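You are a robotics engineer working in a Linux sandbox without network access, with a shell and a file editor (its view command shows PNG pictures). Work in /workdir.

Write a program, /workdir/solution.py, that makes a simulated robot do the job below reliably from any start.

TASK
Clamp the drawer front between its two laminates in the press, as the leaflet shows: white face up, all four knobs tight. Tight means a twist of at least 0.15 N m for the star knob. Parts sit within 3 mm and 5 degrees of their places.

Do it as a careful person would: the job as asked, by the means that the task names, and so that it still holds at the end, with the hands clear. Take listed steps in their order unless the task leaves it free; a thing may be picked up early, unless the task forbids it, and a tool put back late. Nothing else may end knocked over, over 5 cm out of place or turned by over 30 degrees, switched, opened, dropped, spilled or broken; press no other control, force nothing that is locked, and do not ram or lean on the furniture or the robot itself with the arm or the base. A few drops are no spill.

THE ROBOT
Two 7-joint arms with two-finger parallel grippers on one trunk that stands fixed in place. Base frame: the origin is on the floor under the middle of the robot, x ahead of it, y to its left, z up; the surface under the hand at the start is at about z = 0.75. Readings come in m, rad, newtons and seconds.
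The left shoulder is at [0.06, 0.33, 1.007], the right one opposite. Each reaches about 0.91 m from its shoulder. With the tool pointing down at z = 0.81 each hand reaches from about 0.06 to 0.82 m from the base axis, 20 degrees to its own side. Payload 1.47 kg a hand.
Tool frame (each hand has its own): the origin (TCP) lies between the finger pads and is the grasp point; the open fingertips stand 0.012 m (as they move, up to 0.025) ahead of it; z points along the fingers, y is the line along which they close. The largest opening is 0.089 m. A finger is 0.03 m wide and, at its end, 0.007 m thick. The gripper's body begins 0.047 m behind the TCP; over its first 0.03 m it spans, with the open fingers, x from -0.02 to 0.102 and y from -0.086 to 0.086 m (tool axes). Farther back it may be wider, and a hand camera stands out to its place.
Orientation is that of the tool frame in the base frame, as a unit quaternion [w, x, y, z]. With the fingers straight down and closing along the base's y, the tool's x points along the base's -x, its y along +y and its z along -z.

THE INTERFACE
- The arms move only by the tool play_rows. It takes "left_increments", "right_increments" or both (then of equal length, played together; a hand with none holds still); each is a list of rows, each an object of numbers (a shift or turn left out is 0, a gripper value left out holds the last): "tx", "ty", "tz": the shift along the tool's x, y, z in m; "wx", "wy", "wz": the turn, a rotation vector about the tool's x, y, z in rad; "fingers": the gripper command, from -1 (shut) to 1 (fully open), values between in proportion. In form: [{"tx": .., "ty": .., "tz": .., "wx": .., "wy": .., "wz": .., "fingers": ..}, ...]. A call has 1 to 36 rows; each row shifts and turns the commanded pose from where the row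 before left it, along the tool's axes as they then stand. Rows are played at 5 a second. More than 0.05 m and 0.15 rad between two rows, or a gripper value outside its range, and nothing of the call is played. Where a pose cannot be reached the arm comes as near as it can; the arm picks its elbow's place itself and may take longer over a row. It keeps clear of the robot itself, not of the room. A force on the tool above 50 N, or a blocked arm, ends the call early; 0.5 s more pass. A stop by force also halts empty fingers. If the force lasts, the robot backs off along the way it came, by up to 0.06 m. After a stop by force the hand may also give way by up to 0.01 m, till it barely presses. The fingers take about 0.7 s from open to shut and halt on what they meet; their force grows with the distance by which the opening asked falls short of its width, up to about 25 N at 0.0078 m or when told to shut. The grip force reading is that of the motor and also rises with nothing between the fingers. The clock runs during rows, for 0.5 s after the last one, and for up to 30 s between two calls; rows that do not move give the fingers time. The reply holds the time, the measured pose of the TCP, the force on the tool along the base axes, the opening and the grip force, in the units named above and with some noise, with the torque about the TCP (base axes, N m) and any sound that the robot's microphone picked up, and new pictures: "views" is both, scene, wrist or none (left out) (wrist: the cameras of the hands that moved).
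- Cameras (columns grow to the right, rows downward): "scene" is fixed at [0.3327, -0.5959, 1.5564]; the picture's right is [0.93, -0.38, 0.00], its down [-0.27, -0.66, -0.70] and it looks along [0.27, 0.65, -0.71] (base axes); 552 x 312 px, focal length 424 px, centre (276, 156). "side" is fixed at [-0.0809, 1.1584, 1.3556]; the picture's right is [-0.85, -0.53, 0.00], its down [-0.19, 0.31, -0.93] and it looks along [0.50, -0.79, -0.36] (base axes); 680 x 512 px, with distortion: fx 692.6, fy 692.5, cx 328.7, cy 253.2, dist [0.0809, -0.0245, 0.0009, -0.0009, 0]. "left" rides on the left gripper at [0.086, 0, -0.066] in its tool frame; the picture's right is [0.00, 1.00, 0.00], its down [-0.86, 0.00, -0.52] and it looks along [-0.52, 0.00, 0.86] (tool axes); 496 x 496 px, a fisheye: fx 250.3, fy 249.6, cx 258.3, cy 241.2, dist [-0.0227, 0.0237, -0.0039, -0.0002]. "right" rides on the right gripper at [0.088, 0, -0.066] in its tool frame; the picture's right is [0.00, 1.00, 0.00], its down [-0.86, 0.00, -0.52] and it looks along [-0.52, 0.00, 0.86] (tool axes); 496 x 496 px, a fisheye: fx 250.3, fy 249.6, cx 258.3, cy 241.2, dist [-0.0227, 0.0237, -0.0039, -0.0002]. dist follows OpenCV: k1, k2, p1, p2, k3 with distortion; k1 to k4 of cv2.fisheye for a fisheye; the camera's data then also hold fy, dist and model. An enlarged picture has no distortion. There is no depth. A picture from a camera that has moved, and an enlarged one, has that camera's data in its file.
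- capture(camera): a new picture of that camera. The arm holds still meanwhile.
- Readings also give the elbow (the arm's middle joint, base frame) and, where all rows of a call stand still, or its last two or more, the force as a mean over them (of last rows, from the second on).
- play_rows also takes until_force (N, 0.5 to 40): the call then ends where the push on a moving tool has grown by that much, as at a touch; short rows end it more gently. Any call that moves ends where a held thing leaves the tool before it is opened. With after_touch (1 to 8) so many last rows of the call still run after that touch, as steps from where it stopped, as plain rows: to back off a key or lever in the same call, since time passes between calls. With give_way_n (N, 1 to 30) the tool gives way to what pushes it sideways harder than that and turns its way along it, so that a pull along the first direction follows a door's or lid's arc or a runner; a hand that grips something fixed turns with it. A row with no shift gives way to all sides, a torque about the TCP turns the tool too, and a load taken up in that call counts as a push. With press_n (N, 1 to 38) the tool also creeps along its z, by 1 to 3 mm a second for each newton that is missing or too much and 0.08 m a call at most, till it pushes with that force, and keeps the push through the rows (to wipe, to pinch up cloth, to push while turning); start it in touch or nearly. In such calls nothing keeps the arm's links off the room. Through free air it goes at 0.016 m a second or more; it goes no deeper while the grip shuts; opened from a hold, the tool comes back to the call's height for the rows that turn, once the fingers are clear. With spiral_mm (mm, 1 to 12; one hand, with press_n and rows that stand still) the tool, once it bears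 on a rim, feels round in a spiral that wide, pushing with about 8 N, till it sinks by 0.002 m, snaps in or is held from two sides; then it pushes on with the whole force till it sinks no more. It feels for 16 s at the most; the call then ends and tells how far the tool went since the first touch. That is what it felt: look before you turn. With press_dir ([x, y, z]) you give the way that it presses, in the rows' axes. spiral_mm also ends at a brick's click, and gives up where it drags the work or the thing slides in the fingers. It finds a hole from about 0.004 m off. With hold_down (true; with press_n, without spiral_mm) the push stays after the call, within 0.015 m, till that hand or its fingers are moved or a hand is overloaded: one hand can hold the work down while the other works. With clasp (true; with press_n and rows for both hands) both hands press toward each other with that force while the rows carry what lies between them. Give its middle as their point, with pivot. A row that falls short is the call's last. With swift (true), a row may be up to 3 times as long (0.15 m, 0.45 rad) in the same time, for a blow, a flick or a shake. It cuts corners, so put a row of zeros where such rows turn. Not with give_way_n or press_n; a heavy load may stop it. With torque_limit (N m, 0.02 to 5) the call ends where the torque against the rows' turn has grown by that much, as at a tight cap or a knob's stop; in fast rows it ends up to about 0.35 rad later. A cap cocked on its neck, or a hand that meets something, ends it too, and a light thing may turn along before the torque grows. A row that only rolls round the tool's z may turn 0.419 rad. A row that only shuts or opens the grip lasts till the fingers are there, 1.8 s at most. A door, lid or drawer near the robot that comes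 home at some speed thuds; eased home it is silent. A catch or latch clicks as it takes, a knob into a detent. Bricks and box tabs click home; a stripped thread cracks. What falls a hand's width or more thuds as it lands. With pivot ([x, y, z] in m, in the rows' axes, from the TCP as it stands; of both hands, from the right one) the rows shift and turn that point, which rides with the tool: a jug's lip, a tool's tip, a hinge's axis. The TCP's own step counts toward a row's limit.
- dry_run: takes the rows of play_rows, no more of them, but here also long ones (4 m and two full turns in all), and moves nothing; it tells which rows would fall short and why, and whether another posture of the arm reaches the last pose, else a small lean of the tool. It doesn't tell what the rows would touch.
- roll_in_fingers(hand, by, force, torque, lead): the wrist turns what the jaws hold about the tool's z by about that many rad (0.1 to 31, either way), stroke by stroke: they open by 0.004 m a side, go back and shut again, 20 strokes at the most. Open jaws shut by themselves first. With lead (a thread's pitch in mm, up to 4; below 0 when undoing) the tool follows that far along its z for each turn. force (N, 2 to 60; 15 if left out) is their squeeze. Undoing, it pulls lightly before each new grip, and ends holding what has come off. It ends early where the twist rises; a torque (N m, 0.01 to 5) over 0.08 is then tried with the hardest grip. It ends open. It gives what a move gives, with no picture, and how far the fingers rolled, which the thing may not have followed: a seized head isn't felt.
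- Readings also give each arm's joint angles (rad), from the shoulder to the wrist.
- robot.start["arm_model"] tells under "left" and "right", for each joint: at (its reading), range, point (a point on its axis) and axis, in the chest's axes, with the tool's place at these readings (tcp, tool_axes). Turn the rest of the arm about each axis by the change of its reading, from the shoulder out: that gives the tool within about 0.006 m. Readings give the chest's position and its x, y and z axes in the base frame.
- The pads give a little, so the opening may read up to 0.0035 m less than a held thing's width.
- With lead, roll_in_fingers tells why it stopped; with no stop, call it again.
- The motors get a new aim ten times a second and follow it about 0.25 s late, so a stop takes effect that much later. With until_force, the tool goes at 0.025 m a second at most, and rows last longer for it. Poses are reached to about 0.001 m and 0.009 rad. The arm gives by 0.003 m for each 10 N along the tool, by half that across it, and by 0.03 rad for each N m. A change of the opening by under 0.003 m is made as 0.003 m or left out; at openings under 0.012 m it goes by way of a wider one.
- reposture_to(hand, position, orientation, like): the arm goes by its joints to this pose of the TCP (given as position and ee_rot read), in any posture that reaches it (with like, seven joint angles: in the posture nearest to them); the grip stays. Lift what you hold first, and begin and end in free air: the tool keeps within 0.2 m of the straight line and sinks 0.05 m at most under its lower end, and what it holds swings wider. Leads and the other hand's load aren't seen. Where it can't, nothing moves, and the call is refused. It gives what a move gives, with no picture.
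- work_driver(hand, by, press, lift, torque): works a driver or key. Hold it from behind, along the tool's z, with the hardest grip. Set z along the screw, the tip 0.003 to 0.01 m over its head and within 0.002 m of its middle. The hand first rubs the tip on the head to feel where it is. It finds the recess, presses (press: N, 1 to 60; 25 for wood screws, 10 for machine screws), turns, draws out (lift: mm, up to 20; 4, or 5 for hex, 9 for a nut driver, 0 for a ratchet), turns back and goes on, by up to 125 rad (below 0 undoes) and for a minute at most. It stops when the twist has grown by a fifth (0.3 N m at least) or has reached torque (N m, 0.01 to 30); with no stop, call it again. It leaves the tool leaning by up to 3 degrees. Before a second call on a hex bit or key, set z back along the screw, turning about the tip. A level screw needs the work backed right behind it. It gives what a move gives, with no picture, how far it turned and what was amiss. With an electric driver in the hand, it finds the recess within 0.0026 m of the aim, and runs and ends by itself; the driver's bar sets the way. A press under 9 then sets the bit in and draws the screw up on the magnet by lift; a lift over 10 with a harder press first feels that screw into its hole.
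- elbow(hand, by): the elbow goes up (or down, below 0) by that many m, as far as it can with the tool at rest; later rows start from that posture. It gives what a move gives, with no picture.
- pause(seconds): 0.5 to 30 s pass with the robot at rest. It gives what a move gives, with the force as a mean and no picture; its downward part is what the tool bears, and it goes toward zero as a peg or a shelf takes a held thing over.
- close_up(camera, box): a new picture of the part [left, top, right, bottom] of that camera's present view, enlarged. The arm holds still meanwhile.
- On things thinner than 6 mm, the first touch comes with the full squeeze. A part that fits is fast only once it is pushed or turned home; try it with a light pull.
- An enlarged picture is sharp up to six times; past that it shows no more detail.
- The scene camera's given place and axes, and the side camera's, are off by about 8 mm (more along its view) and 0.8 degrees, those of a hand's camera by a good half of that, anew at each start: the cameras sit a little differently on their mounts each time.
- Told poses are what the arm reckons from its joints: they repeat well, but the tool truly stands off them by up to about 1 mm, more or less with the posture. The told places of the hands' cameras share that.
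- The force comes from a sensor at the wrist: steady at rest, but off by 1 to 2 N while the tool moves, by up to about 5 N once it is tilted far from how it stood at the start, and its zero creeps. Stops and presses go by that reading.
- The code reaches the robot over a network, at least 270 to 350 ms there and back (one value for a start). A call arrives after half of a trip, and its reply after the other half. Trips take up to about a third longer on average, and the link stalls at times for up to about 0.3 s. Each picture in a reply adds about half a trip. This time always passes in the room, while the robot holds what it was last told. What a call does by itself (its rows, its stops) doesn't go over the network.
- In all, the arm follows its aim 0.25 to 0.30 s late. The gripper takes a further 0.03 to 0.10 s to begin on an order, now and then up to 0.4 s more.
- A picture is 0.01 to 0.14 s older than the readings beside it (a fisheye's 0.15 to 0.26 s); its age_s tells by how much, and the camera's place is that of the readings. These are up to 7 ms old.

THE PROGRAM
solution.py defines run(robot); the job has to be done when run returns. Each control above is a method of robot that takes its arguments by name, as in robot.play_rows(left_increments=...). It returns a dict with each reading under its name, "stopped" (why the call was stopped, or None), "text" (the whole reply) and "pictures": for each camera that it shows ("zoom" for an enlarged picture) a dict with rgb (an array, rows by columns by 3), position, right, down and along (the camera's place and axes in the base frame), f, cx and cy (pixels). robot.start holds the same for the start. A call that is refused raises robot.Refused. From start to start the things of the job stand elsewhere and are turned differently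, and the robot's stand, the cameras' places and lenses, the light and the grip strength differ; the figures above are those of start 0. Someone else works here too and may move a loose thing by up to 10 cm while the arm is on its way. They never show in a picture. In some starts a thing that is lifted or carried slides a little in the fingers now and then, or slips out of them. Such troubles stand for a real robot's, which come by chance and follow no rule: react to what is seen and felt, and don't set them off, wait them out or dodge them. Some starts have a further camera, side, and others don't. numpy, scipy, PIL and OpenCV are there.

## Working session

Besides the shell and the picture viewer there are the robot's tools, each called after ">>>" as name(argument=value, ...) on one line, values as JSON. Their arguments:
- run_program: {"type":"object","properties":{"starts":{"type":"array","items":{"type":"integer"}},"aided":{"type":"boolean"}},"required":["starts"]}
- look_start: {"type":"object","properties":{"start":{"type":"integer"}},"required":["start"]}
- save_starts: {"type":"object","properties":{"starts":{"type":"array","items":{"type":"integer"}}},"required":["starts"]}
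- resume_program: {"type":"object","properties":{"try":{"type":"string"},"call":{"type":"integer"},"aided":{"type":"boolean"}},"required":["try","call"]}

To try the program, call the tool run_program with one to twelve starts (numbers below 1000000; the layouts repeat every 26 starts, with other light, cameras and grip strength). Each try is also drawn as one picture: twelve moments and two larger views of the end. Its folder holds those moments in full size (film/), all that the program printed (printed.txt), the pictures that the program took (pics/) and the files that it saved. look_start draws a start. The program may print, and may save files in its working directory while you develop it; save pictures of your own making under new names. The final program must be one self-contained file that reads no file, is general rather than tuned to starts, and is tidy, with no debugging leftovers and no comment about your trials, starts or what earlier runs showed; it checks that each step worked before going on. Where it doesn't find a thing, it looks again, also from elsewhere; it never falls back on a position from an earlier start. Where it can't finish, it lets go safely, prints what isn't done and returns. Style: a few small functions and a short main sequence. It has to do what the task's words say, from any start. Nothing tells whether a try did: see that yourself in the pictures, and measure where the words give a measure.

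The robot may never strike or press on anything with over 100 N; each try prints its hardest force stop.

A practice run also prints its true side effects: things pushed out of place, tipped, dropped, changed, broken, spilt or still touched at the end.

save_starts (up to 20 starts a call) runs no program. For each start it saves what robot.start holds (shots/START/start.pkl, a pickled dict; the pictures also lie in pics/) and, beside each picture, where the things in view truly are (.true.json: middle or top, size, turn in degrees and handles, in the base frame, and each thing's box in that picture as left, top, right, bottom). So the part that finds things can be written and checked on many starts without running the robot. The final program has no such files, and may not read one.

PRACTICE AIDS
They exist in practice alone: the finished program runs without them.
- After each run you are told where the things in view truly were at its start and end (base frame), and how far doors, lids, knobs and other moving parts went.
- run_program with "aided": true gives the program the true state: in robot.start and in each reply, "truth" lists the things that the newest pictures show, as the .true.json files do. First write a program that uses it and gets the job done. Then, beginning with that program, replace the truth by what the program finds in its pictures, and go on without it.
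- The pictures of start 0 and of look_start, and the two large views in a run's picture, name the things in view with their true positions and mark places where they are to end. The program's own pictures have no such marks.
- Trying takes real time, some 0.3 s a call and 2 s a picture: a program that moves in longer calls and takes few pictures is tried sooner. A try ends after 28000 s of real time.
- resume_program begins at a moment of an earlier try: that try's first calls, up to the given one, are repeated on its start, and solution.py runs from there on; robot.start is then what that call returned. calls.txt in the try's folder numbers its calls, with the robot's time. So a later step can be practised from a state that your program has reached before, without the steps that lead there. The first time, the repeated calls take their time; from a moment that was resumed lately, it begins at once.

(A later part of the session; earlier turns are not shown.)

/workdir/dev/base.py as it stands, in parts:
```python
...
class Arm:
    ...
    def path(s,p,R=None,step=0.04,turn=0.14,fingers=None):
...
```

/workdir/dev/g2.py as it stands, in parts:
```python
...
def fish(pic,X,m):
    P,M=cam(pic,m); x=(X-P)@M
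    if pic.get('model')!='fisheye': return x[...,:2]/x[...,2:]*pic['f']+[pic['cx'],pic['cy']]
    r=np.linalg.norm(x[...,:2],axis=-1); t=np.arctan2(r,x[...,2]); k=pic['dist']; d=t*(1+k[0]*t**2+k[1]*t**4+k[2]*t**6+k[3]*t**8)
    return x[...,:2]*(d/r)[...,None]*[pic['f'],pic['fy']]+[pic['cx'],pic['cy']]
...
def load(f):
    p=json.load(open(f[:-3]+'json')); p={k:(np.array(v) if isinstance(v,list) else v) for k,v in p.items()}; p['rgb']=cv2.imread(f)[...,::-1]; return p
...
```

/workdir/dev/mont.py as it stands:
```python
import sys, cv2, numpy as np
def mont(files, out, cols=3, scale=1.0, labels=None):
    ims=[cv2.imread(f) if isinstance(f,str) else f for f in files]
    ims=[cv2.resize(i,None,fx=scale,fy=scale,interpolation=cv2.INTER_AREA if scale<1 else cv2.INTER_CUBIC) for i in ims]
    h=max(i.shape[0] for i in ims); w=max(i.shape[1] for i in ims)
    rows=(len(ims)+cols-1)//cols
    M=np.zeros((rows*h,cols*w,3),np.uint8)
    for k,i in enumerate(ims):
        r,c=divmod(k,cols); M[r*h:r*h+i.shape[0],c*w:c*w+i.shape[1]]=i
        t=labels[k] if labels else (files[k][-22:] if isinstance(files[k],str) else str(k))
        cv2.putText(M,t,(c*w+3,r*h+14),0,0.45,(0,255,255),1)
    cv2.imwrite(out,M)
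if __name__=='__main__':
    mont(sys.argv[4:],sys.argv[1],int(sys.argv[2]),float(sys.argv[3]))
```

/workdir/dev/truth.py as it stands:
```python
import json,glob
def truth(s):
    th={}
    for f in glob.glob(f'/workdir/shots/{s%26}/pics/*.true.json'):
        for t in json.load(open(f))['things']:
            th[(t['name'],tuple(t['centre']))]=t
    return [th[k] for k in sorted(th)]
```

```bash
cd /workdir; python3 - <<'E'
import sys; sys.path.insert(0,'dev')
from truth import truth
for s in range(22,26):
    T=truth(s); py=[t for t in T if t['name']=='red pressing block'][0]['centre'][1]+0.16
    out=[]
    for t in T:
        if t['name'] in('steel spacer','clamping bar','star knob'):
            c=t['centre']; 
            if t['name']=='star knob' and abs(c[0]-.725)<.002: continue
            out.append('%s(%.3f,%.3f,%.3f,%s)'%(t['name'].split()[1][:2],c[0],c[1]-py,c[2],t['yaw']))
    print(s,py,' '.join(out))
for t in truth(0): print(t)
E
python3 dev/mont.py v/m1.png 3 0.9 runs/004_start0/pics/002_left.png runs/004_start0/pics/005_left.png runs/004_start0/pics/018_right.png runs/004_start0/pics/019_zoom.png runs/005_start8/pics/002_right.png runs/005_start8/pics/003_zoom.png
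```

```text
22 0.165 ba(0.580,-0.350,0.777,74.0) ba(0.605,-0.232,0.777,0.0) kn(0.720,0.020,0.779,-162.0) sp(0.431,-0.364,0.755,121.0) sp(0.725,-0.319,0.773,-85.0) sp(0.784,-0.312,0.773,-164.0) sp(0.804,-0.240,0.773,138.0)
23 0.065 ba(0.605,-0.286,0.777,0.0) ba(0.645,-0.227,0.777,-11.0) sp(0.485,-0.317,0.773,-54.0) sp(0.582,-0.365,0.773,-98.0) sp(0.708,-0.328,0.773,179.0) sp(0.777,-0.298,0.773,133.0)
24 0.215 ba(0.605,-0.232,0.777,0.0) ba(0.800,-0.273,0.777,4.0) sp(0.502,-0.396,0.755,39.0) sp(0.708,-0.318,0.773,-135.0) sp(0.750,-0.371,0.773,-55.0) sp(0.758,-0.324,0.773,152.0)
25 0.115 ba(0.605,-0.232,0.777,0.0) ba(0.759,-0.338,0.777,108.0) sp(0.425,-0.278,0.755,158.0) sp(0.615,-0.339,0.773,-125.0) sp(0.693,-0.291,0.773,149.0) sp(0.721,-0.240,0.773,38.0)
{'name': 'brown backing laminate', 'centre': [0.605, 0.275, 0.779], 'size': [0.17, 0.056, 0.002], 'yaw': 0.0, 'tilt': 0, 'foot_top_z': [0.778, 0.779], 'box': [280, 215, 325, 303]}
{'name': 'clamping bar', 'centre': [0.63, -0.114, 0.777], 'size': [0.126, 0.022, 0.018], 'yaw': -177.0, 'tilt': 0, 'foot_top_z': [0.768, 0.786], 'box': [73, 240, 110, 299]}
{'name': 'clamping bar', 'centre': [0.741, -0.228, 0.777], 'size': [0.126, 0.022, 0.018], 'yaw': -92.0, 'tilt': 0, 'foot_top_z': [0.768, 0.786], 'box': [52, 296, 97, 316]}
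{'name': 'laminate chip', 'centre': [0.39, -0.165, 0.751], 'size': [0.025, 0.01, 0.001], 'yaw': -30.0, 'tilt': 0, 'foot_top_z': [0.75, 0.751], 'box': [42, 140, 50, 157]}
{'name': 'laminate press', 'centre': [0.595, 0.115, 0.823], 'size': [0.2, 0.132, 0.11], 'yaw': -90.0, 'tilt': 0, 'foot_top_z': [0.768, 0.878], 'box': [129, 218, 263, 330]}
{'name': 'plywood drawer front', 'centre': [0.605, 0.361, 0.785], 'size': [0.17, 0.056, 0.015], 'yaw': 0.0, 'tilt': 0, 'foot_top_z': [0.778, 0.793], 'box': [327, 216, 382, 307]}
{'name': 'red pressing block', 'centre': [0.605, -0.045, 0.787], 'size': [0.17, 0.056, 0.018], 'yaw': 0.0, 'tilt': 0, 'foot_top_z': [0.778, 0.796], 'box': [84, 218, 137, 304]}
{'name': 'star knob', 'centre': [0.725, 0.01, 0.779], 'size': [0.038, 0.038, 0.022], 'yaw': -90.0, 'tilt': 0, 'foot_top_z': [0.768, 0.79]}
{'name': 'star knob', 'centre': [0.725, 0.08, 0.779], 'size': [0.038, 0.038, 0.022], 'yaw': -90.0, 'tilt': 0, 'foot_top_z': [0.768, 0.79], 'box': [180, 306, 202, 324]}
{'name': 'star knob', 'centre': [0.725, 0.15, 0.779], 'size': [0.038, 0.038, 0.022], 'yaw': -90.0, 'tilt': 0, 'foot_top_z': [0.768, 0.79], 'box': [217, 309, 238, 326]}
{'name': 'star knob', 'centre': [0.725, 0.22, 0.779], 'size': [0.038, 0.038, 0.022], 'yaw': -90.0, 'tilt': 0, 'foot_top_z': [0.768, 0.79], 'box': [254, 308, 276, 326]}
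{'name': 'steel spacer', 'centre': [0.484, -0.178, 0.773], 'size': [0.022, 0.022, 0.01], 'yaw': -32.0, 'tilt': 0, 'foot_top_z': [0.768, 0.778], 'box': [40, 195, 52, 209]}
{'name': 'steel spacer', 'centre': [0.57, -0.231, 0.773], 'size': [0.022, 0.022, 0.01], 'yaw': -142.0, 'tilt': 0, 'foot_top_z': [0.768, 0.778], 'box': [39, 236, 49, 248]}
{'name': 'steel spacer', 'centre': [0.605, -0.169, 0.773], 'size': [0.022, 0.022, 0.01], 'yaw': -76.0, 'tilt': 0, 'foot_top_z': [0.768, 0.778], 'box': [64, 251, 74, 264]}
{'name': 'steel spacer', 'centre': [0.701, -0.17, 0.773], 'size': [0.022, 0.022, 0.01], 'yaw': 70.0, 'tilt': 0, 'foot_top_z': [0.768, 0.778], 'box': [80, 288, 91, 300]}
{'name': 'white face laminate', 'centre': [0.605, 0.447, 0.779], 'size': [0.17, 0.056, 0.002], 'yaw': 0.0, 'tilt': 0, 'foot_top_z': [0.778, 0.779], 'box': [373, 217, 422, 295]}
```

View /workdir/v/m1.png

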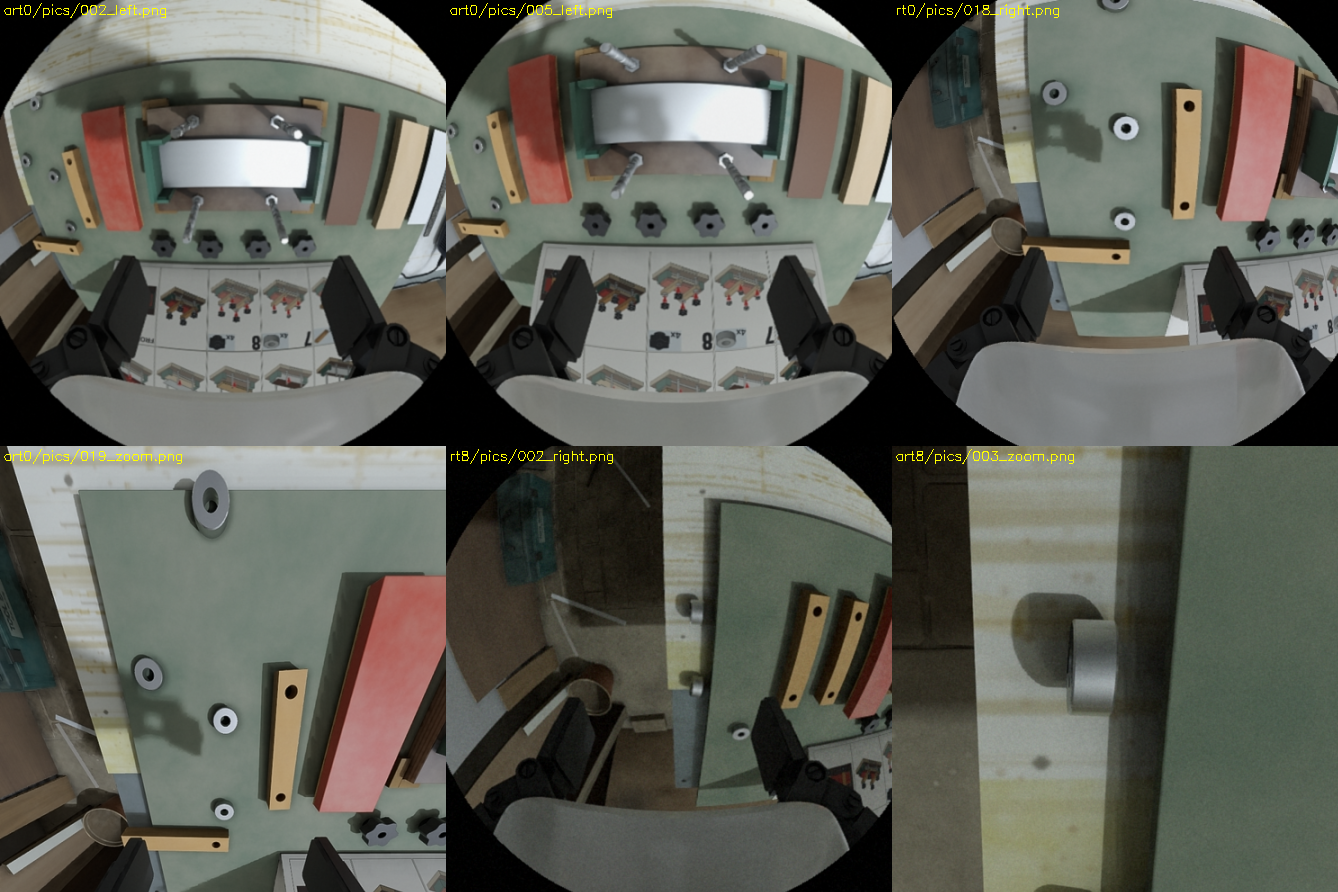

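```bash
cd /workdir; cat > dev/t1.py <<'E'
import sys; sys.path.insert(0,'dev')
from g2 import *
ims=[]
def pr(p,X):
    M=np.array([p['right'],p['down'],p['along']]).T
    if p.get('model')=='fisheye': return fish(p,X,m if 'L' in p else np.zeros(6))
    x=(X-p['position'])@M
    if 'dist' in p:
        K=np.array([[p['f'],0,p['cx']],[0,p['fy'],p['cy']],[0,0,1]]); return cv2.projectPoints(x,np.zeros(3),np.zeros(3),K,np.array(p['dist'],float))[0][:,0]
    return x[:,:2]/x[:,2:]*p['f']+[p['cx'],p['cy']]
py=.115
a=np.radians(30);H=.25
C=np.array([[.772,py-.21,.768],[.772,py+.21,.768],[.772+H*np.sin(a),py+.21,.768+H*np.cos(a)],[.772+H*np.sin(a),py-.21,.768+H*np.cos(a)]])
X=np.vstack([np.linspace(C[i],C[(i+1)%4],20) for i in range(4)])
for f in ['runs/004_start0/pics/000_scene.png','runs/004_start0/pics/000_side.png','runs/004_start0/pics/000_left.png','runs/004_start0/pics/000_right.png']:
    p=load(f); im=p['rgb'][...,::-1].copy()
    if 'left' in f: p['L']=1
    for u in pr(p,X): cv2.circle(im,tuple(np.round(u).astype(int)),1,(0,0,255),-1)
    ims.append(im)
mont(ims,'v/m1.png',2,1.2)
E
python3 dev/t1.py
```

```text
(no output)
```

View /workdir/v/m1.png

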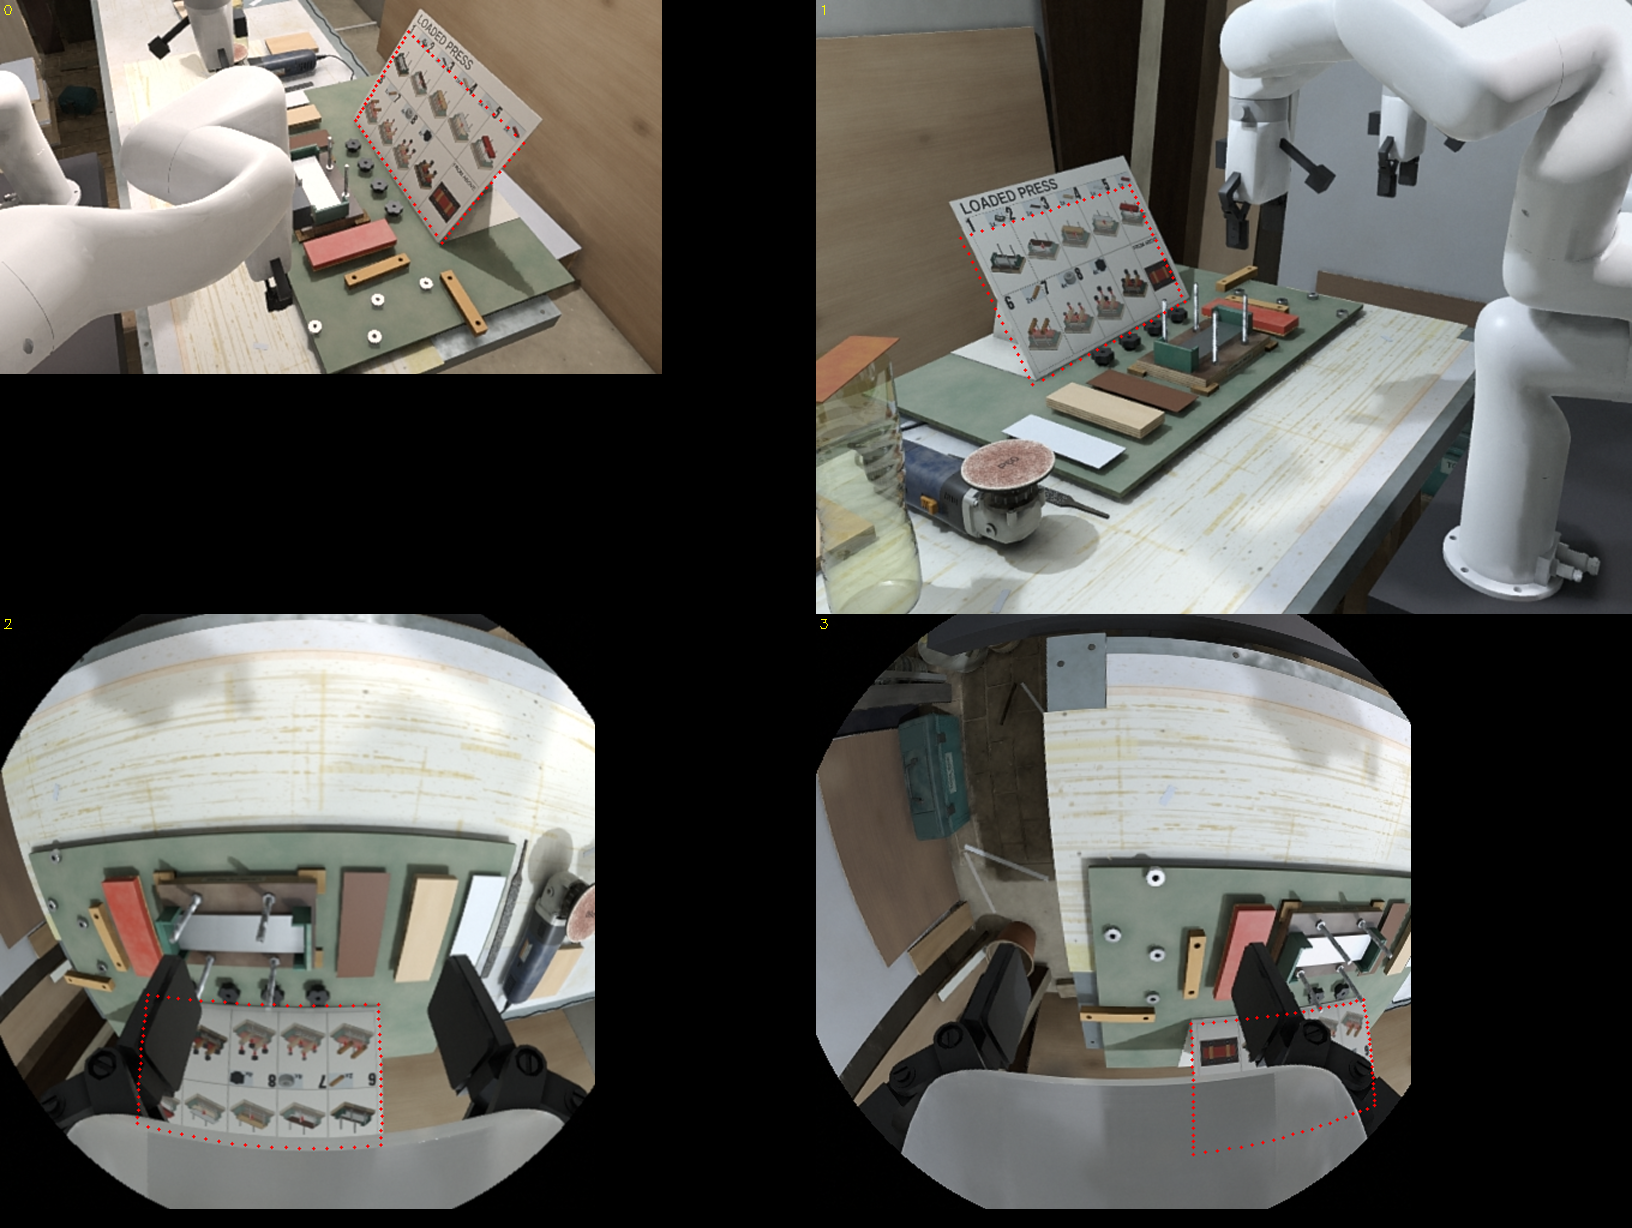

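```bash
cd /workdir; cat > dev/a_vision.py <<'E'
"""Loads the laminate press as its leaflet shows and tightens the four star knobs.

Everything is located with the hand cameras, by fitting the edges of simple solid models.
Poses are 4 x 4 matrices in the base frame; a part's origin is the middle of its underside.
"""
from dataclasses import dataclass, field
from itertools import product

import cv2
import numpy as np
from numpy.linalg import inv, norm
from scipy.optimize import least_squares
from scipy.spatial.transform import Rotation

TABLE, BOARD = 0.750, 0.768


# ---------------------------------------------------------------- geometry

def frame(x=0.0, y=0.0, z=0.0, yaw=0.0, pitch=0.0, roll=0.0):
    return pose_of([x, y, z], Rotation.from_euler("ZYX", [yaw, pitch, roll]))


def pose_of(position, rotation):
    pose = np.eye(4)
    pose[:3, :3], pose[:3, 3] = rotation.as_matrix(), position
    return pose


def twist(vector):
    return pose_of(vector[:3], Rotation.from_rotvec(vector[3:]))


def untwist(pose):
    return np.r_[pose[:3, 3], Rotation.from_matrix(pose[:3, :3]).as_rotvec()]


def moved(pose, points):
    return np.asarray(points) @ pose[:3, :3].T + pose[:3, 3]


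def raised(pose, by):
    return frame(z=by) @ pose


def heading(vector):
    return np.arctan2(vector[1], vector[0])


def apart(a, b):
    return norm(a[:2, 3] - b[:2, 3])


def behind(eye, points, low, high):
    """Which points a box hides from the eye."""
    rays = points - eye + 1e-12
    a, b = (low - eye) / rays, (high - eye) / rays
    enter, leave = np.minimum(a, b).max(1), np.maximum(a, b).min(1)
    return (enter < leave) & (enter < 1) & (leave > 0)


class Prism:
    """An upright solid, or a hole, with a counter-clockwise outline."""

    def __init__(self, ring, tangents, low, high, hole=False):
        self.ring, self.low, self.high, self.hole = ring, low, high, hole
        self.tangents = np.c_[tangents / norm(tangents, axis=1)[:, None], np.zeros(len(ring))]
        self.box = np.r_[ring.min(0), low] + 5e-4, np.r_[ring.max(0), high] - 5e-4

    def rim(self, z):
        return np.c_[self.ring, np.full(len(self.ring), z)]

    def edges(self, eye):
        """Rows of point and direction along the edges that show from the eye."""
        facing = np.cross(eye - self.rim(0), self.tangents)[:, 2] > 0
        facing &= not self.hole
        rows = [np.c_[self.rim(self.high), self.tangents][facing | (eye[2] > self.high)],
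                np.c_[self.rim(self.low), self.tangents][facing | (eye[2] < self.low)]]
        heights = np.arange(self.low + 0.002, self.high - 0.001, 0.003)
        for i in np.flatnonzero(facing != np.roll(facing, 1)):
            corner = (self.ring[i] + self.ring[i - 1]) / 2
            rows.append(np.reshape([[*corner, z, 0, 0, 1] for z in heights], (-1, 6)))
        return np.vstack(rows)


def block(length, width, low, high, at=(0, 0)):
    corners = np.array([[1, 1], [-1, 1], [-1, -1], [1, -1], [1, 1]]) * [length / 2, width / 2] + at
    sides = [np.linspace(a, b, int(np.clip(norm(b - a) / 0.003, 8, 30))) for a, b in zip(corners, corners[1:])]
    return Prism(np.vstack(sides), np.vstack([np.gradient(side, axis=0) for side in sides]), low, high)


def disc(radius, low, high, at=(0, 0), lobes=0.0, hole=False):
    angle = np.linspace(0, 2 * np.pi, 60 if radius > 0.005 else 20, endpoint=False)
    ring = (radius - lobes * np.cos(6 * angle))[:, None] * np.c_[np.sin(-angle), np.cos(angle)] + at
    return Prism(ring, np.roll(ring, -1, 0) - np.roll(ring, 1, 0), low, high, hole)


@dataclass(eq=False)
class Part:
    name: str
    solids: list
    width: float = 0.0      # between the jaws, which close along the part's y
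    tips: float = 0.0015    # height of the fingertips over the part's underside
    ways: int = 2           # turns about the vertical that look alike
    lying: np.ndarray = field(default_factory=frame)    # frame of the solids

    def __post_init__(self):
        self.points = moved(self.lying, np.vstack([s.rim(z) for s in self.solids for z in (s.low, s.high)]))
        self.height = self.points[:, 2].max()
        self.radius = norm(self.points[:, :2], axis=1).max()
        self.grain = float(np.clip(self.radius / 25, 0.0006, 0.0016))
        self.spins = np.arange(self.ways) * 2 * np.pi / self.ways

    def hides(self, eye, points, but=None):
        eye, points = moved(inv(self.lying), eye), moved(inv(self.lying), points)
        hidden = [behind(eye, points, *s.box) for s in self.solids if s is not but and not s.hole]
        return np.any(hidden + [np.zeros(len(points), bool)], axis=0)

    def edges(self, eye):
        """Points and directions of the edges that show from the eye, all in the part's frame."""
        points, directions = [], []
        for solid in self.solids:
            rows = solid.edges(moved(inv(self.lying), eye))
            rows = rows[~self.hides(eye, moved(self.lying, rows[:, :3]), but=solid)]
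            points.append(moved(self.lying, rows[:, :3]))
            directions.append(rows[:, 3:] @ self.lying[:3, :3].T)
        return np.vstack(points), np.vstack(directions)


@dataclass(eq=False)
class Thing:
    part: Part
    pose: np.ndarray


# ---------------------------------------------------------------- the kit

STUDS = [(0.048, 0.045), (-0.048, 0.045), (0.048, -0.045), (-0.048, -0.045)]
STUD_TOP = 0.110
PRESS = Part("press", [block(0.132, 0.200, 0.018, 0.022), block(0.056, 0.172, 0.028, 0.032),
                       *[block(0.070, 0.008, 0.022, 0.059, (0, y)) for y in (-0.0902, 0.0902)],
                       *[disc(0.004, 0.032, STUD_TOP - 0.001, at) for at in STUDS]])
BROWN = Part("brown laminate", [block(0.170, 0.056, 0, 0.0015)], 0.056, -0.003)
FRONT = Part("drawer front", [block(0.170, 0.056, 0, 0.015)], 0.056, 0.003)
WHITE = Part("white laminate", [block(0.170, 0.056, 0, 0.0015)], 0.056, -0.003)
BLOCK = Part("red block", [block(0.170, 0.056, 0, 0.018)], 0.056, 0.004)
BAR = Part("bar", [block(0.126, 0.022, 0, 0.018),
                   *[disc(0.0047, 0, 0.018, (x, 0), hole=True) for x in (-0.048, 0.048)]], 0.022, 0.004)
SPACER = Part("spacer", [disc(0.011, 0, 0.010), disc(0.0047, 0, 0.010, hole=True)], 0.022, ways=24)
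ON_EDGE = Part("spacer on edge", SPACER.solids, 0.022, lying=frame(-0.005, 0, 0.011, pitch=np.pi / 2))
KNOB = Part("knob", [disc(0.0168, 0.010, 0.022, lobes=0.0022), disc(0.010, 0, 0.010),
                     disc(0.0046, 0, 0.022, hole=True)], 0.0337, 0.008, ways=6)


def fingertip(opening):
    """How far the fingertips stand ahead of the TCP."""
    return np.interp(opening, [0, 0.022, 0.036, 0.055, 0.07, 0.089], [0.0245, 0.025, 0.0243, 0.022, 0.0186, 0.012])


def hand_boxes(opening):
    """Corners of boxes round the hand, in the tool frame; the last two hold the camera."""
    tip, jaw, knuckle = fingertip(opening), opening / 2, 0.055 + 0.35 * opening
    finger = np.array([[[-0.015, jaw, tip - 0.012], [0.015, jaw + 0.008, tip]],
                       [[-0.015, jaw, tip - 0.045], [0.015, jaw + 0.014, tip - 0.012]],
                       [[-0.015, jaw, -0.047], [0.015, jaw + 0.035, tip - 0.045]]])
    rest = [[[-0.022, -knuckle, -0.080], [0.022, knuckle, -0.047]], [[-0.055, -0.07, -0.25], [0.04, 0.07, -0.08]],
            [[0.040, -0.010, -0.140], [0.075, 0.010, -0.090]], [[0.072, -0.02, -0.11], [0.118, 0.02, -0.052]]]
    return np.vstack([finger, np.sort(finger * [1, -1, 1], axis=1), rest])


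# ---------------------------------------------------------------- vision

class View:
    """An enlarged picture from a hand camera, with the hand's state at that moment."""

    def __init__(self, picture, mount, tool, opening):
        axes = np.transpose([picture[key] for key in ("right", "down", "along")])
        self.told = pose_of(picture["position"], Rotation.from_matrix(axes))
        self.camera = self.told @ mount
        self.eye, self.tool, self.opening = self.camera[:3, 3], tool, opening
        self.focal, self.centre = picture["f"], np.array([picture["cx"], picture["cy"]])
        self.image = np.sqrt(np.asarray(picture["rgb"], np.float32))

    def pixels(self, points, camera=None):
        local = moved(inv(self.camera if camera is None else camera), points)
        return local[..., :2] / np.maximum(local[..., 2:], 1e-3) * self.focal + self.centre

    def pixel_size(self, point):
        return abs(moved(inv(self.camera), point)[2]) / self.focal

    def colours(self, points, blur=0.8):
        """Colours at a two-dimensional array of points."""
        u = self.pixels(points).astype(np.float32)
        image = cv2.GaussianBlur(self.image, (0, 0), blur)
        return cv2.remap(image, u[..., 0], u[..., 1], cv2.INTER_LINEAR, borderMode=cv2.BORDER_REPLICATE)

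    def shows(self, points, others=()):
        """Which points are in the picture and hidden neither by the hand nor by the other things."""
        u = self.pixels(points)
        seen = ((u > 3) & (u < np.array(self.image.shape[1::-1]) - 4)).all(1)
        eye, local = moved(inv(self.tool), self.eye), moved(inv(self.tool), points)
        for low, high in hand_boxes(self.opening)[:-3]:
            seen &= ~behind(eye, local, low - 0.001, high + 0.001)
        for other in others:
            seen &= ~other.part.hides(moved(inv(other.pose), self.eye), moved(inv(other.pose), points))
        return seen


def edge_responses(view, centre, z, grain, half):
    """A level map round the centre of how well the picture shows an edge, for 12 edge directions."""
    x, y = np.mgrid[-half:half + 1, -half:half + 1] * grain
    points = np.dstack([x + centre[0], y + centre[1], np.full(x.shape, z)])
    ortho = view.colours(points, max(0.7, 0.6 * grain / view.pixel_size(points[half, half])))
    gradient = np.gradient(ortho, axis=0) + 1j * np.gradient(ortho, axis=1)
    doubled = (gradient ** 2).sum(2)
    doubled *= view.shows(points.reshape(-1, 3)).reshape(x.shape) / (abs(doubled) + 0.06)
    return [cv2.GaussianBlur(-(doubled * np.exp(-2j * angle)).real.astype(np.float32), (0, 0), 0.8)
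            for angle in np.arange(12) * np.pi / 12]


def scan(view, part, centre, span, count):
    """The likeliest poses of a part that stands at the centre's height, up to span from it."""
    points, directions = part.edges(np.array([0.0, 0.0, 10.0]))
    level = abs(directions[:, 2]) < 0.9
    points, directions = points[level], directions[level]
    half, margin = int(span / part.grain), int(part.radius / part.grain) + 2
    heights = np.round(points[:, 2] * 2, 2) / 2 if np.ptp(points[:, 2]) > 0.004 else points[:, 2].round(4)
    maps = {z: edge_responses(view, centre, centre[2] + z, part.grain, half + margin) for z in set(heights)}
    yaws = np.arange(0, 2 * np.pi / part.ways, 3 * part.grain / part.radius)
    scores = np.zeros((len(yaws), 2 * half + 1, 2 * half + 1), np.float32)
    for score, yaw in zip(scores, yaws):
        cells = np.round(moved(frame(yaw=yaw), points)[:, :2] / part.grain).astype(int) + margin
        bins = np.round((heading(directions.T) + yaw) * 12 / np.pi).astype(int) % 12
        for (i, j), z, k in zip(cells, heights, bins):
            score += maps[z][k][i:i + 2 * half + 1, j:j + 2 * half + 1]
    best, poses = scores.max(0) / len(points), []
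    while len(poses) < count and best.max() > 0.15:
        i, j = np.unravel_index(best.argmax(), best.shape)
        poses.append(frame(*(centre + np.array([i - half, j - half, 0]) * part.grain), yaws[scores[:, i, j].argmax()]))
        cv2.circle(best, (int(j), int(i)), 10, 0, -1)
    return poses


def edge_offsets(view, points, directions, normals, reach):
    """How far along each normal the picture's nearest clear edge lies, and whether there is one."""
    size = view.pixel_size(points.mean(0))
    width = max(size, 1.5e-4)
    reach = max(reach, 2 * width)
    steps = np.arange(-reach - width, reach + 1.25 * width, width / 2)
    line = points[:, None] + steps[None, :, None] * normals[:, None]
    profile = np.mean([view.colours(line + k * width * directions[:, None], 0.8 * width / size)
                       for k in (-3, -1.5, 0, 1.5, 3)], axis=0)
    slope, steps = norm(profile[:, 2:] - profile[:, :-2], axis=2), steps[1:-1]
    before, peak, after = slope[:, :-2], slope[:, 1:-1], slope[:, 2:]
    merit = np.sqrt(peak) * (peak >= before) * (peak >= after) * np.exp(-(steps[1:-1] / reach) ** 2)
    at = np.arange(len(points)), merit.argmax(1)
    fraction = (before - after)[at] / np.minimum(2 * (before - 2 * peak + after)[at], -1e-6)
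    return steps[1:-1][at[1]] + fraction.clip(-1, 1) * width / 2, (merit[at] > 0) & (peak[at] > 0.22)


def fit(view, part, start, slack, reach=0.003, others=()):
    """Draws a part's edges onto the picture's. Slack is the doubt in each of the six ways it may be off.

    Returns the pose, and the share of its edges that the picture confirms.
    """
    shift, pose, stiffness = np.zeros(6), start, np.diag(np.maximum(slack, 1e-6) ** -2.0)
    for span in np.geomspace(reach, 0.0008, 6):
        eye = moved(inv(pose), view.eye)
        points, directions = part.edges(eye)
        seen = view.shows(moved(pose, points), others)
        if seen.sum() < max(12, 0.15 * len(seen)):
            return start, 0.0
        points, directions = points[seen], directions[seen]
        normals = np.cross(directions, points - eye)
        normals /= norm(normals, axis=1)[:, None] + 1e-12
        offsets, found = edge_offsets(view, moved(pose, points), directions @ pose[:3, :3].T,
                                      normals @ pose[:3, :3].T, span)
        jacobian, step = np.c_[normals, np.cross(points, normals)], np.zeros(6)
        for _ in range(6):
            misses = offsets - jacobian @ step
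            weighted = jacobian.T * found / (1 + (1.5 * misses / span) ** 2) ** 2 / (len(points) * 1e-4 ** 2)
            step = np.linalg.solve(weighted @ jacobian + stiffness, weighted @ offsets - stiffness @ shift)
        shift += step
        pose = start @ twist(shift)
    return pose, np.mean(found & (abs(misses) < max(4e-4, 0.8 * view.pixel_size(pose[:3, 3]))))
E
cat > dev/vt.py <<'E'
import sys,pickle,time; sys.path.insert(0,'dev')
from a_vision import *
from mont import mont
np.set_printoptions(precision=4,suppress=True,linewidth=200)
def draw(view,things,scale=1.3,label='',others=()):
    im=cv2.resize((view.image**2).clip(0,255).astype(np.uint8)[...,::-1],None,fx=scale,fy=scale,interpolation=cv2.INTER_CUBIC).copy()
    for t in things:
        P,_=t.part.edges(moved(inv(t.pose),view.eye)); P=moved(t.pose,P); s=view.shows(P,[o for o in others if o is not t])
        for u,k in zip(view.pixels(P),s):
            cv2.circle(im,tuple(np.round(((u+.5)*scale-.5)*4).clip(-9999,9999).astype(int).tolist()),4,(0,0,255) if k else (255,128,0),-1,cv2.LINE_AA,2)
    if label: cv2.putText(im,label,(3,int(496*scale)-6),0,0.5,(0,255,255),1)
    return im
M0=twist(np.array([-0.0021,0.0037,0.0092,0.0048,0.0031,-0.0033]))
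def lview(l,m=M0): return View(l['pic'],m,pose_of(l['p'],Rotation.from_matrix(l['R'])),l['w'])
def ps(T): return '%.4f %.4f %.4f yaw %.1f p %.1f r %.1f'%(*T[:3,3],*Rotation.from_matrix(T[:3,:3]).as_euler('ZYX',degrees=True))
E
cat > dev/t1.py <<'E'
from vt import *
L=pickle.load(open('runs/006_start0/log.pkl','rb'))
ims=[]
for i,l in enumerate(L[:14]):
    v=lview(l,np.eye(4)); t=time.time()
    c=scan(v,PRESS,np.array([0.58,0.13,BOARD]),0.1,2); t1=time.time()-t
    if not c: print(i,'none'); continue
    T,s=fit(v,PRESS,c[0],[.01,.01,.01,.01,.01,.05],0.006)
    v2=lview(l); T2,s2=fit(v2,PRESS,frame(.597,.113,BOARD),[.003,.003,.0005,.003,.003,.02])
    print(i,'%.1f'%t1,ps(c[0])[:30],'|',ps(T),'%.2f'%s,'|',ps(T2),'%.2f'%s2)
    ims.append(draw(v,[Thing(PRESS,T)],1.0))
mont([ims[i] for i in (0,1,3,8,10,11)],'v/m1.png',3)
E
PYTHONPATH=dev python3 dev/t1.py
```

```text
Traceback (most recent call last):
  File "/workdir/dev/t1.py", line 1, in <module>
    from vt import *
  File "/workdir/dev/vt.py", line 2, in <module>
    from a_vision import *
  File "/workdir/dev/a_vision.py", line 9, in <module>
    import cv2
ModuleNotFoundError: No module named 'cv2'
```

View /workdir/v/m1.png

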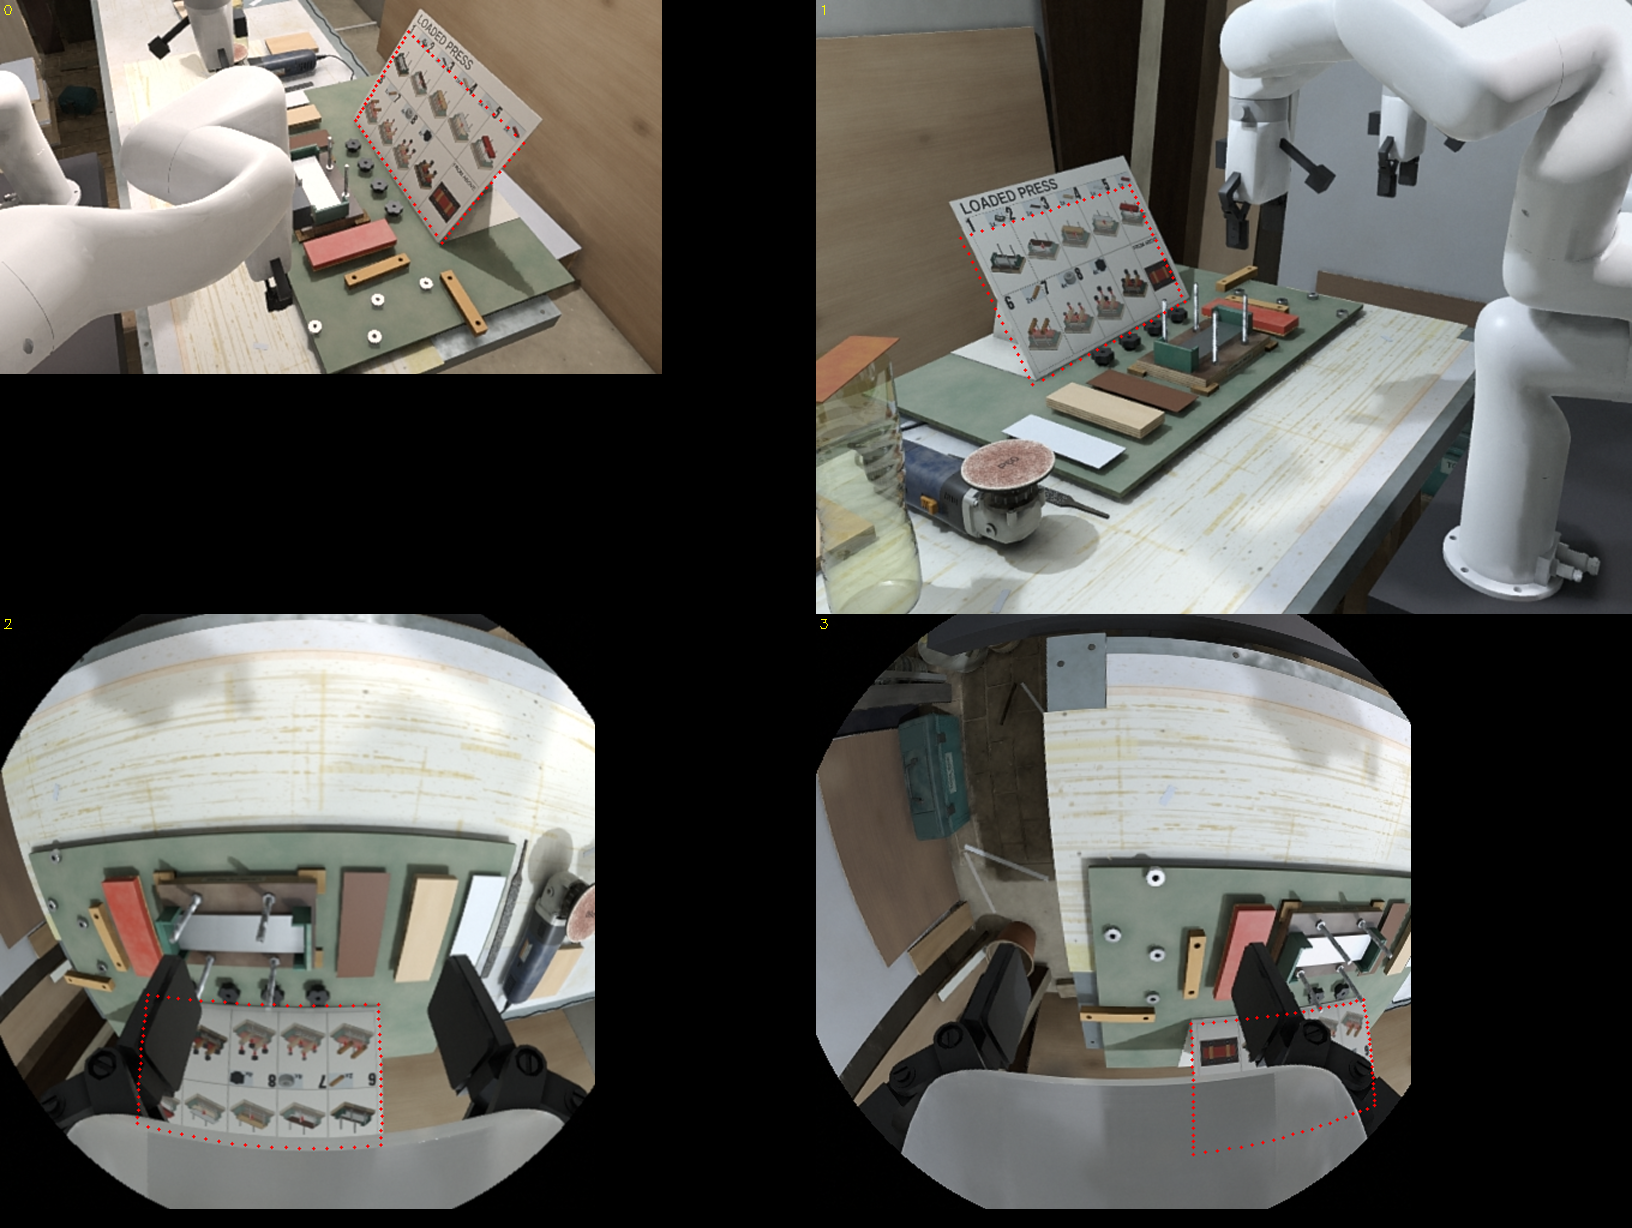

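```bash
cd /workdir; python3 dev/t1.py
```

```text
0 0.6 0.5928 0.1204 0.7680 yaw 179.0 | 0.5902 0.1212 0.7728 yaw 179.8 p 0.2 r 0.2 0.40 | 0.5960 0.1151 0.7680 yaw 0.2 p -0.0 r -0.0 0.64
1 0.6 0.5928 0.1108 0.7680 yaw 0.0 p | 0.5904 0.1114 0.7745 yaw -0.2 p -0.1 r 0.1 0.70 | 0.5962 0.1152 0.7680 yaw 0.1 p -0.0 r 0.0 0.69
2 0.8 0.5944 0.1092 0.7680 yaw 0.0 p | 0.5944 0.1080 0.7710 yaw -0.2 p -0.1 r -0.2 0.77 | 0.5958 0.1151 0.7679 yaw 0.1 p -0.0 r -0.0 0.78
3 0.6 0.5976 0.1092 0.7680 yaw 0.0 p | 0.5998 0.1099 0.7737 yaw 0.0 p 0.0 r 0.1 0.75 | 0.5962 0.1156 0.7678 yaw 0.2 p -0.0 r -0.0 0.77
4 0.9 0.5992 0.1108 0.7680 yaw 179.0 | 0.6029 0.1135 0.7741 yaw 179.8 p -0.2 r 0.1 0.67 | 0.5962 0.1150 0.7679 yaw -0.0 p -0.0 r -0.0 0.65
5 0.7 0.5992 0.1188 0.7680 yaw 0.0 p | 0.6016 0.1187 0.7736 yaw -0.1 p 0.0 r -0.2 0.73 | 0.5959 0.1150 0.7678 yaw 0.1 p -0.0 r -0.0 0.72
6 0.7 0.5976 0.1204 0.7680 yaw 0.0 p | 0.5972 0.1221 0.7735 yaw -0.2 p -0.0 r -0.3 0.77 | 0.5958 0.1154 0.7679 yaw 0.0 p -0.0 r -0.0 0.76
7 0.6 0.5912 0.1188 0.7680 yaw 0.0 p | 0.5877 0.1165 0.7726 yaw 0.0 p -0.2 r -0.0 0.70 | 0.5960 0.1151 0.7681 yaw 0.3 p -0.0 r -0.0 0.71
8 0.6 0.5912 0.1188 0.7680 yaw 0.0 p | 0.5882 0.1167 0.7724 yaw -0.0 p -0.2 r -0.2 0.66 | 0.5963 0.1153 0.7680 yaw 0.2 p -0.0 r -0.0 0.70
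9 0.6 0.5912 0.1188 0.7680 yaw 0.0 p | 0.5878 0.1165 0.7728 yaw -0.1 p -0.2 r -0.1 0.70 | 0.5962 0.1153 0.7681 yaw 0.1 p -0.0 r -0.0 0.72
10 0.7 0.5944 0.1092 0.7680 yaw 0.0 p | 0.5939 0.1082 0.7724 yaw -0.2 p -0.1 r 0.1 0.72 | 0.5958 0.1153 0.7676 yaw 0.1 p -0.0 r 0.0 0.68
11 0.8 0.5928 0.1300 0.7680 yaw 0.0 p | 0.5939 0.1252 0.7720 yaw -0.0 p -0.0 r -0.1 0.30 | 0.5958 0.1153 0.7680 yaw 0.2 p -0.0 r -0.0 0.62
12 0.6 0.5944 0.1076 0.7680 yaw 0.0 p | 0.5936 0.1058 0.7696 yaw -0.2 p -0.0 r 0.2 0.72 | 0.5956 0.1146 0.7676 yaw 0.1 p -0.0 r -0.0 0.73
13 0.7 0.5944 0.1540 0.7680 yaw 0.0 p | 0.5936 0.1534 0.7695 yaw -1.9 p 0.1 r 0.0 0.20 | 0.5959 0.1102 0.7679 yaw 0.2 p -0.0 r -0.0 0.64
```

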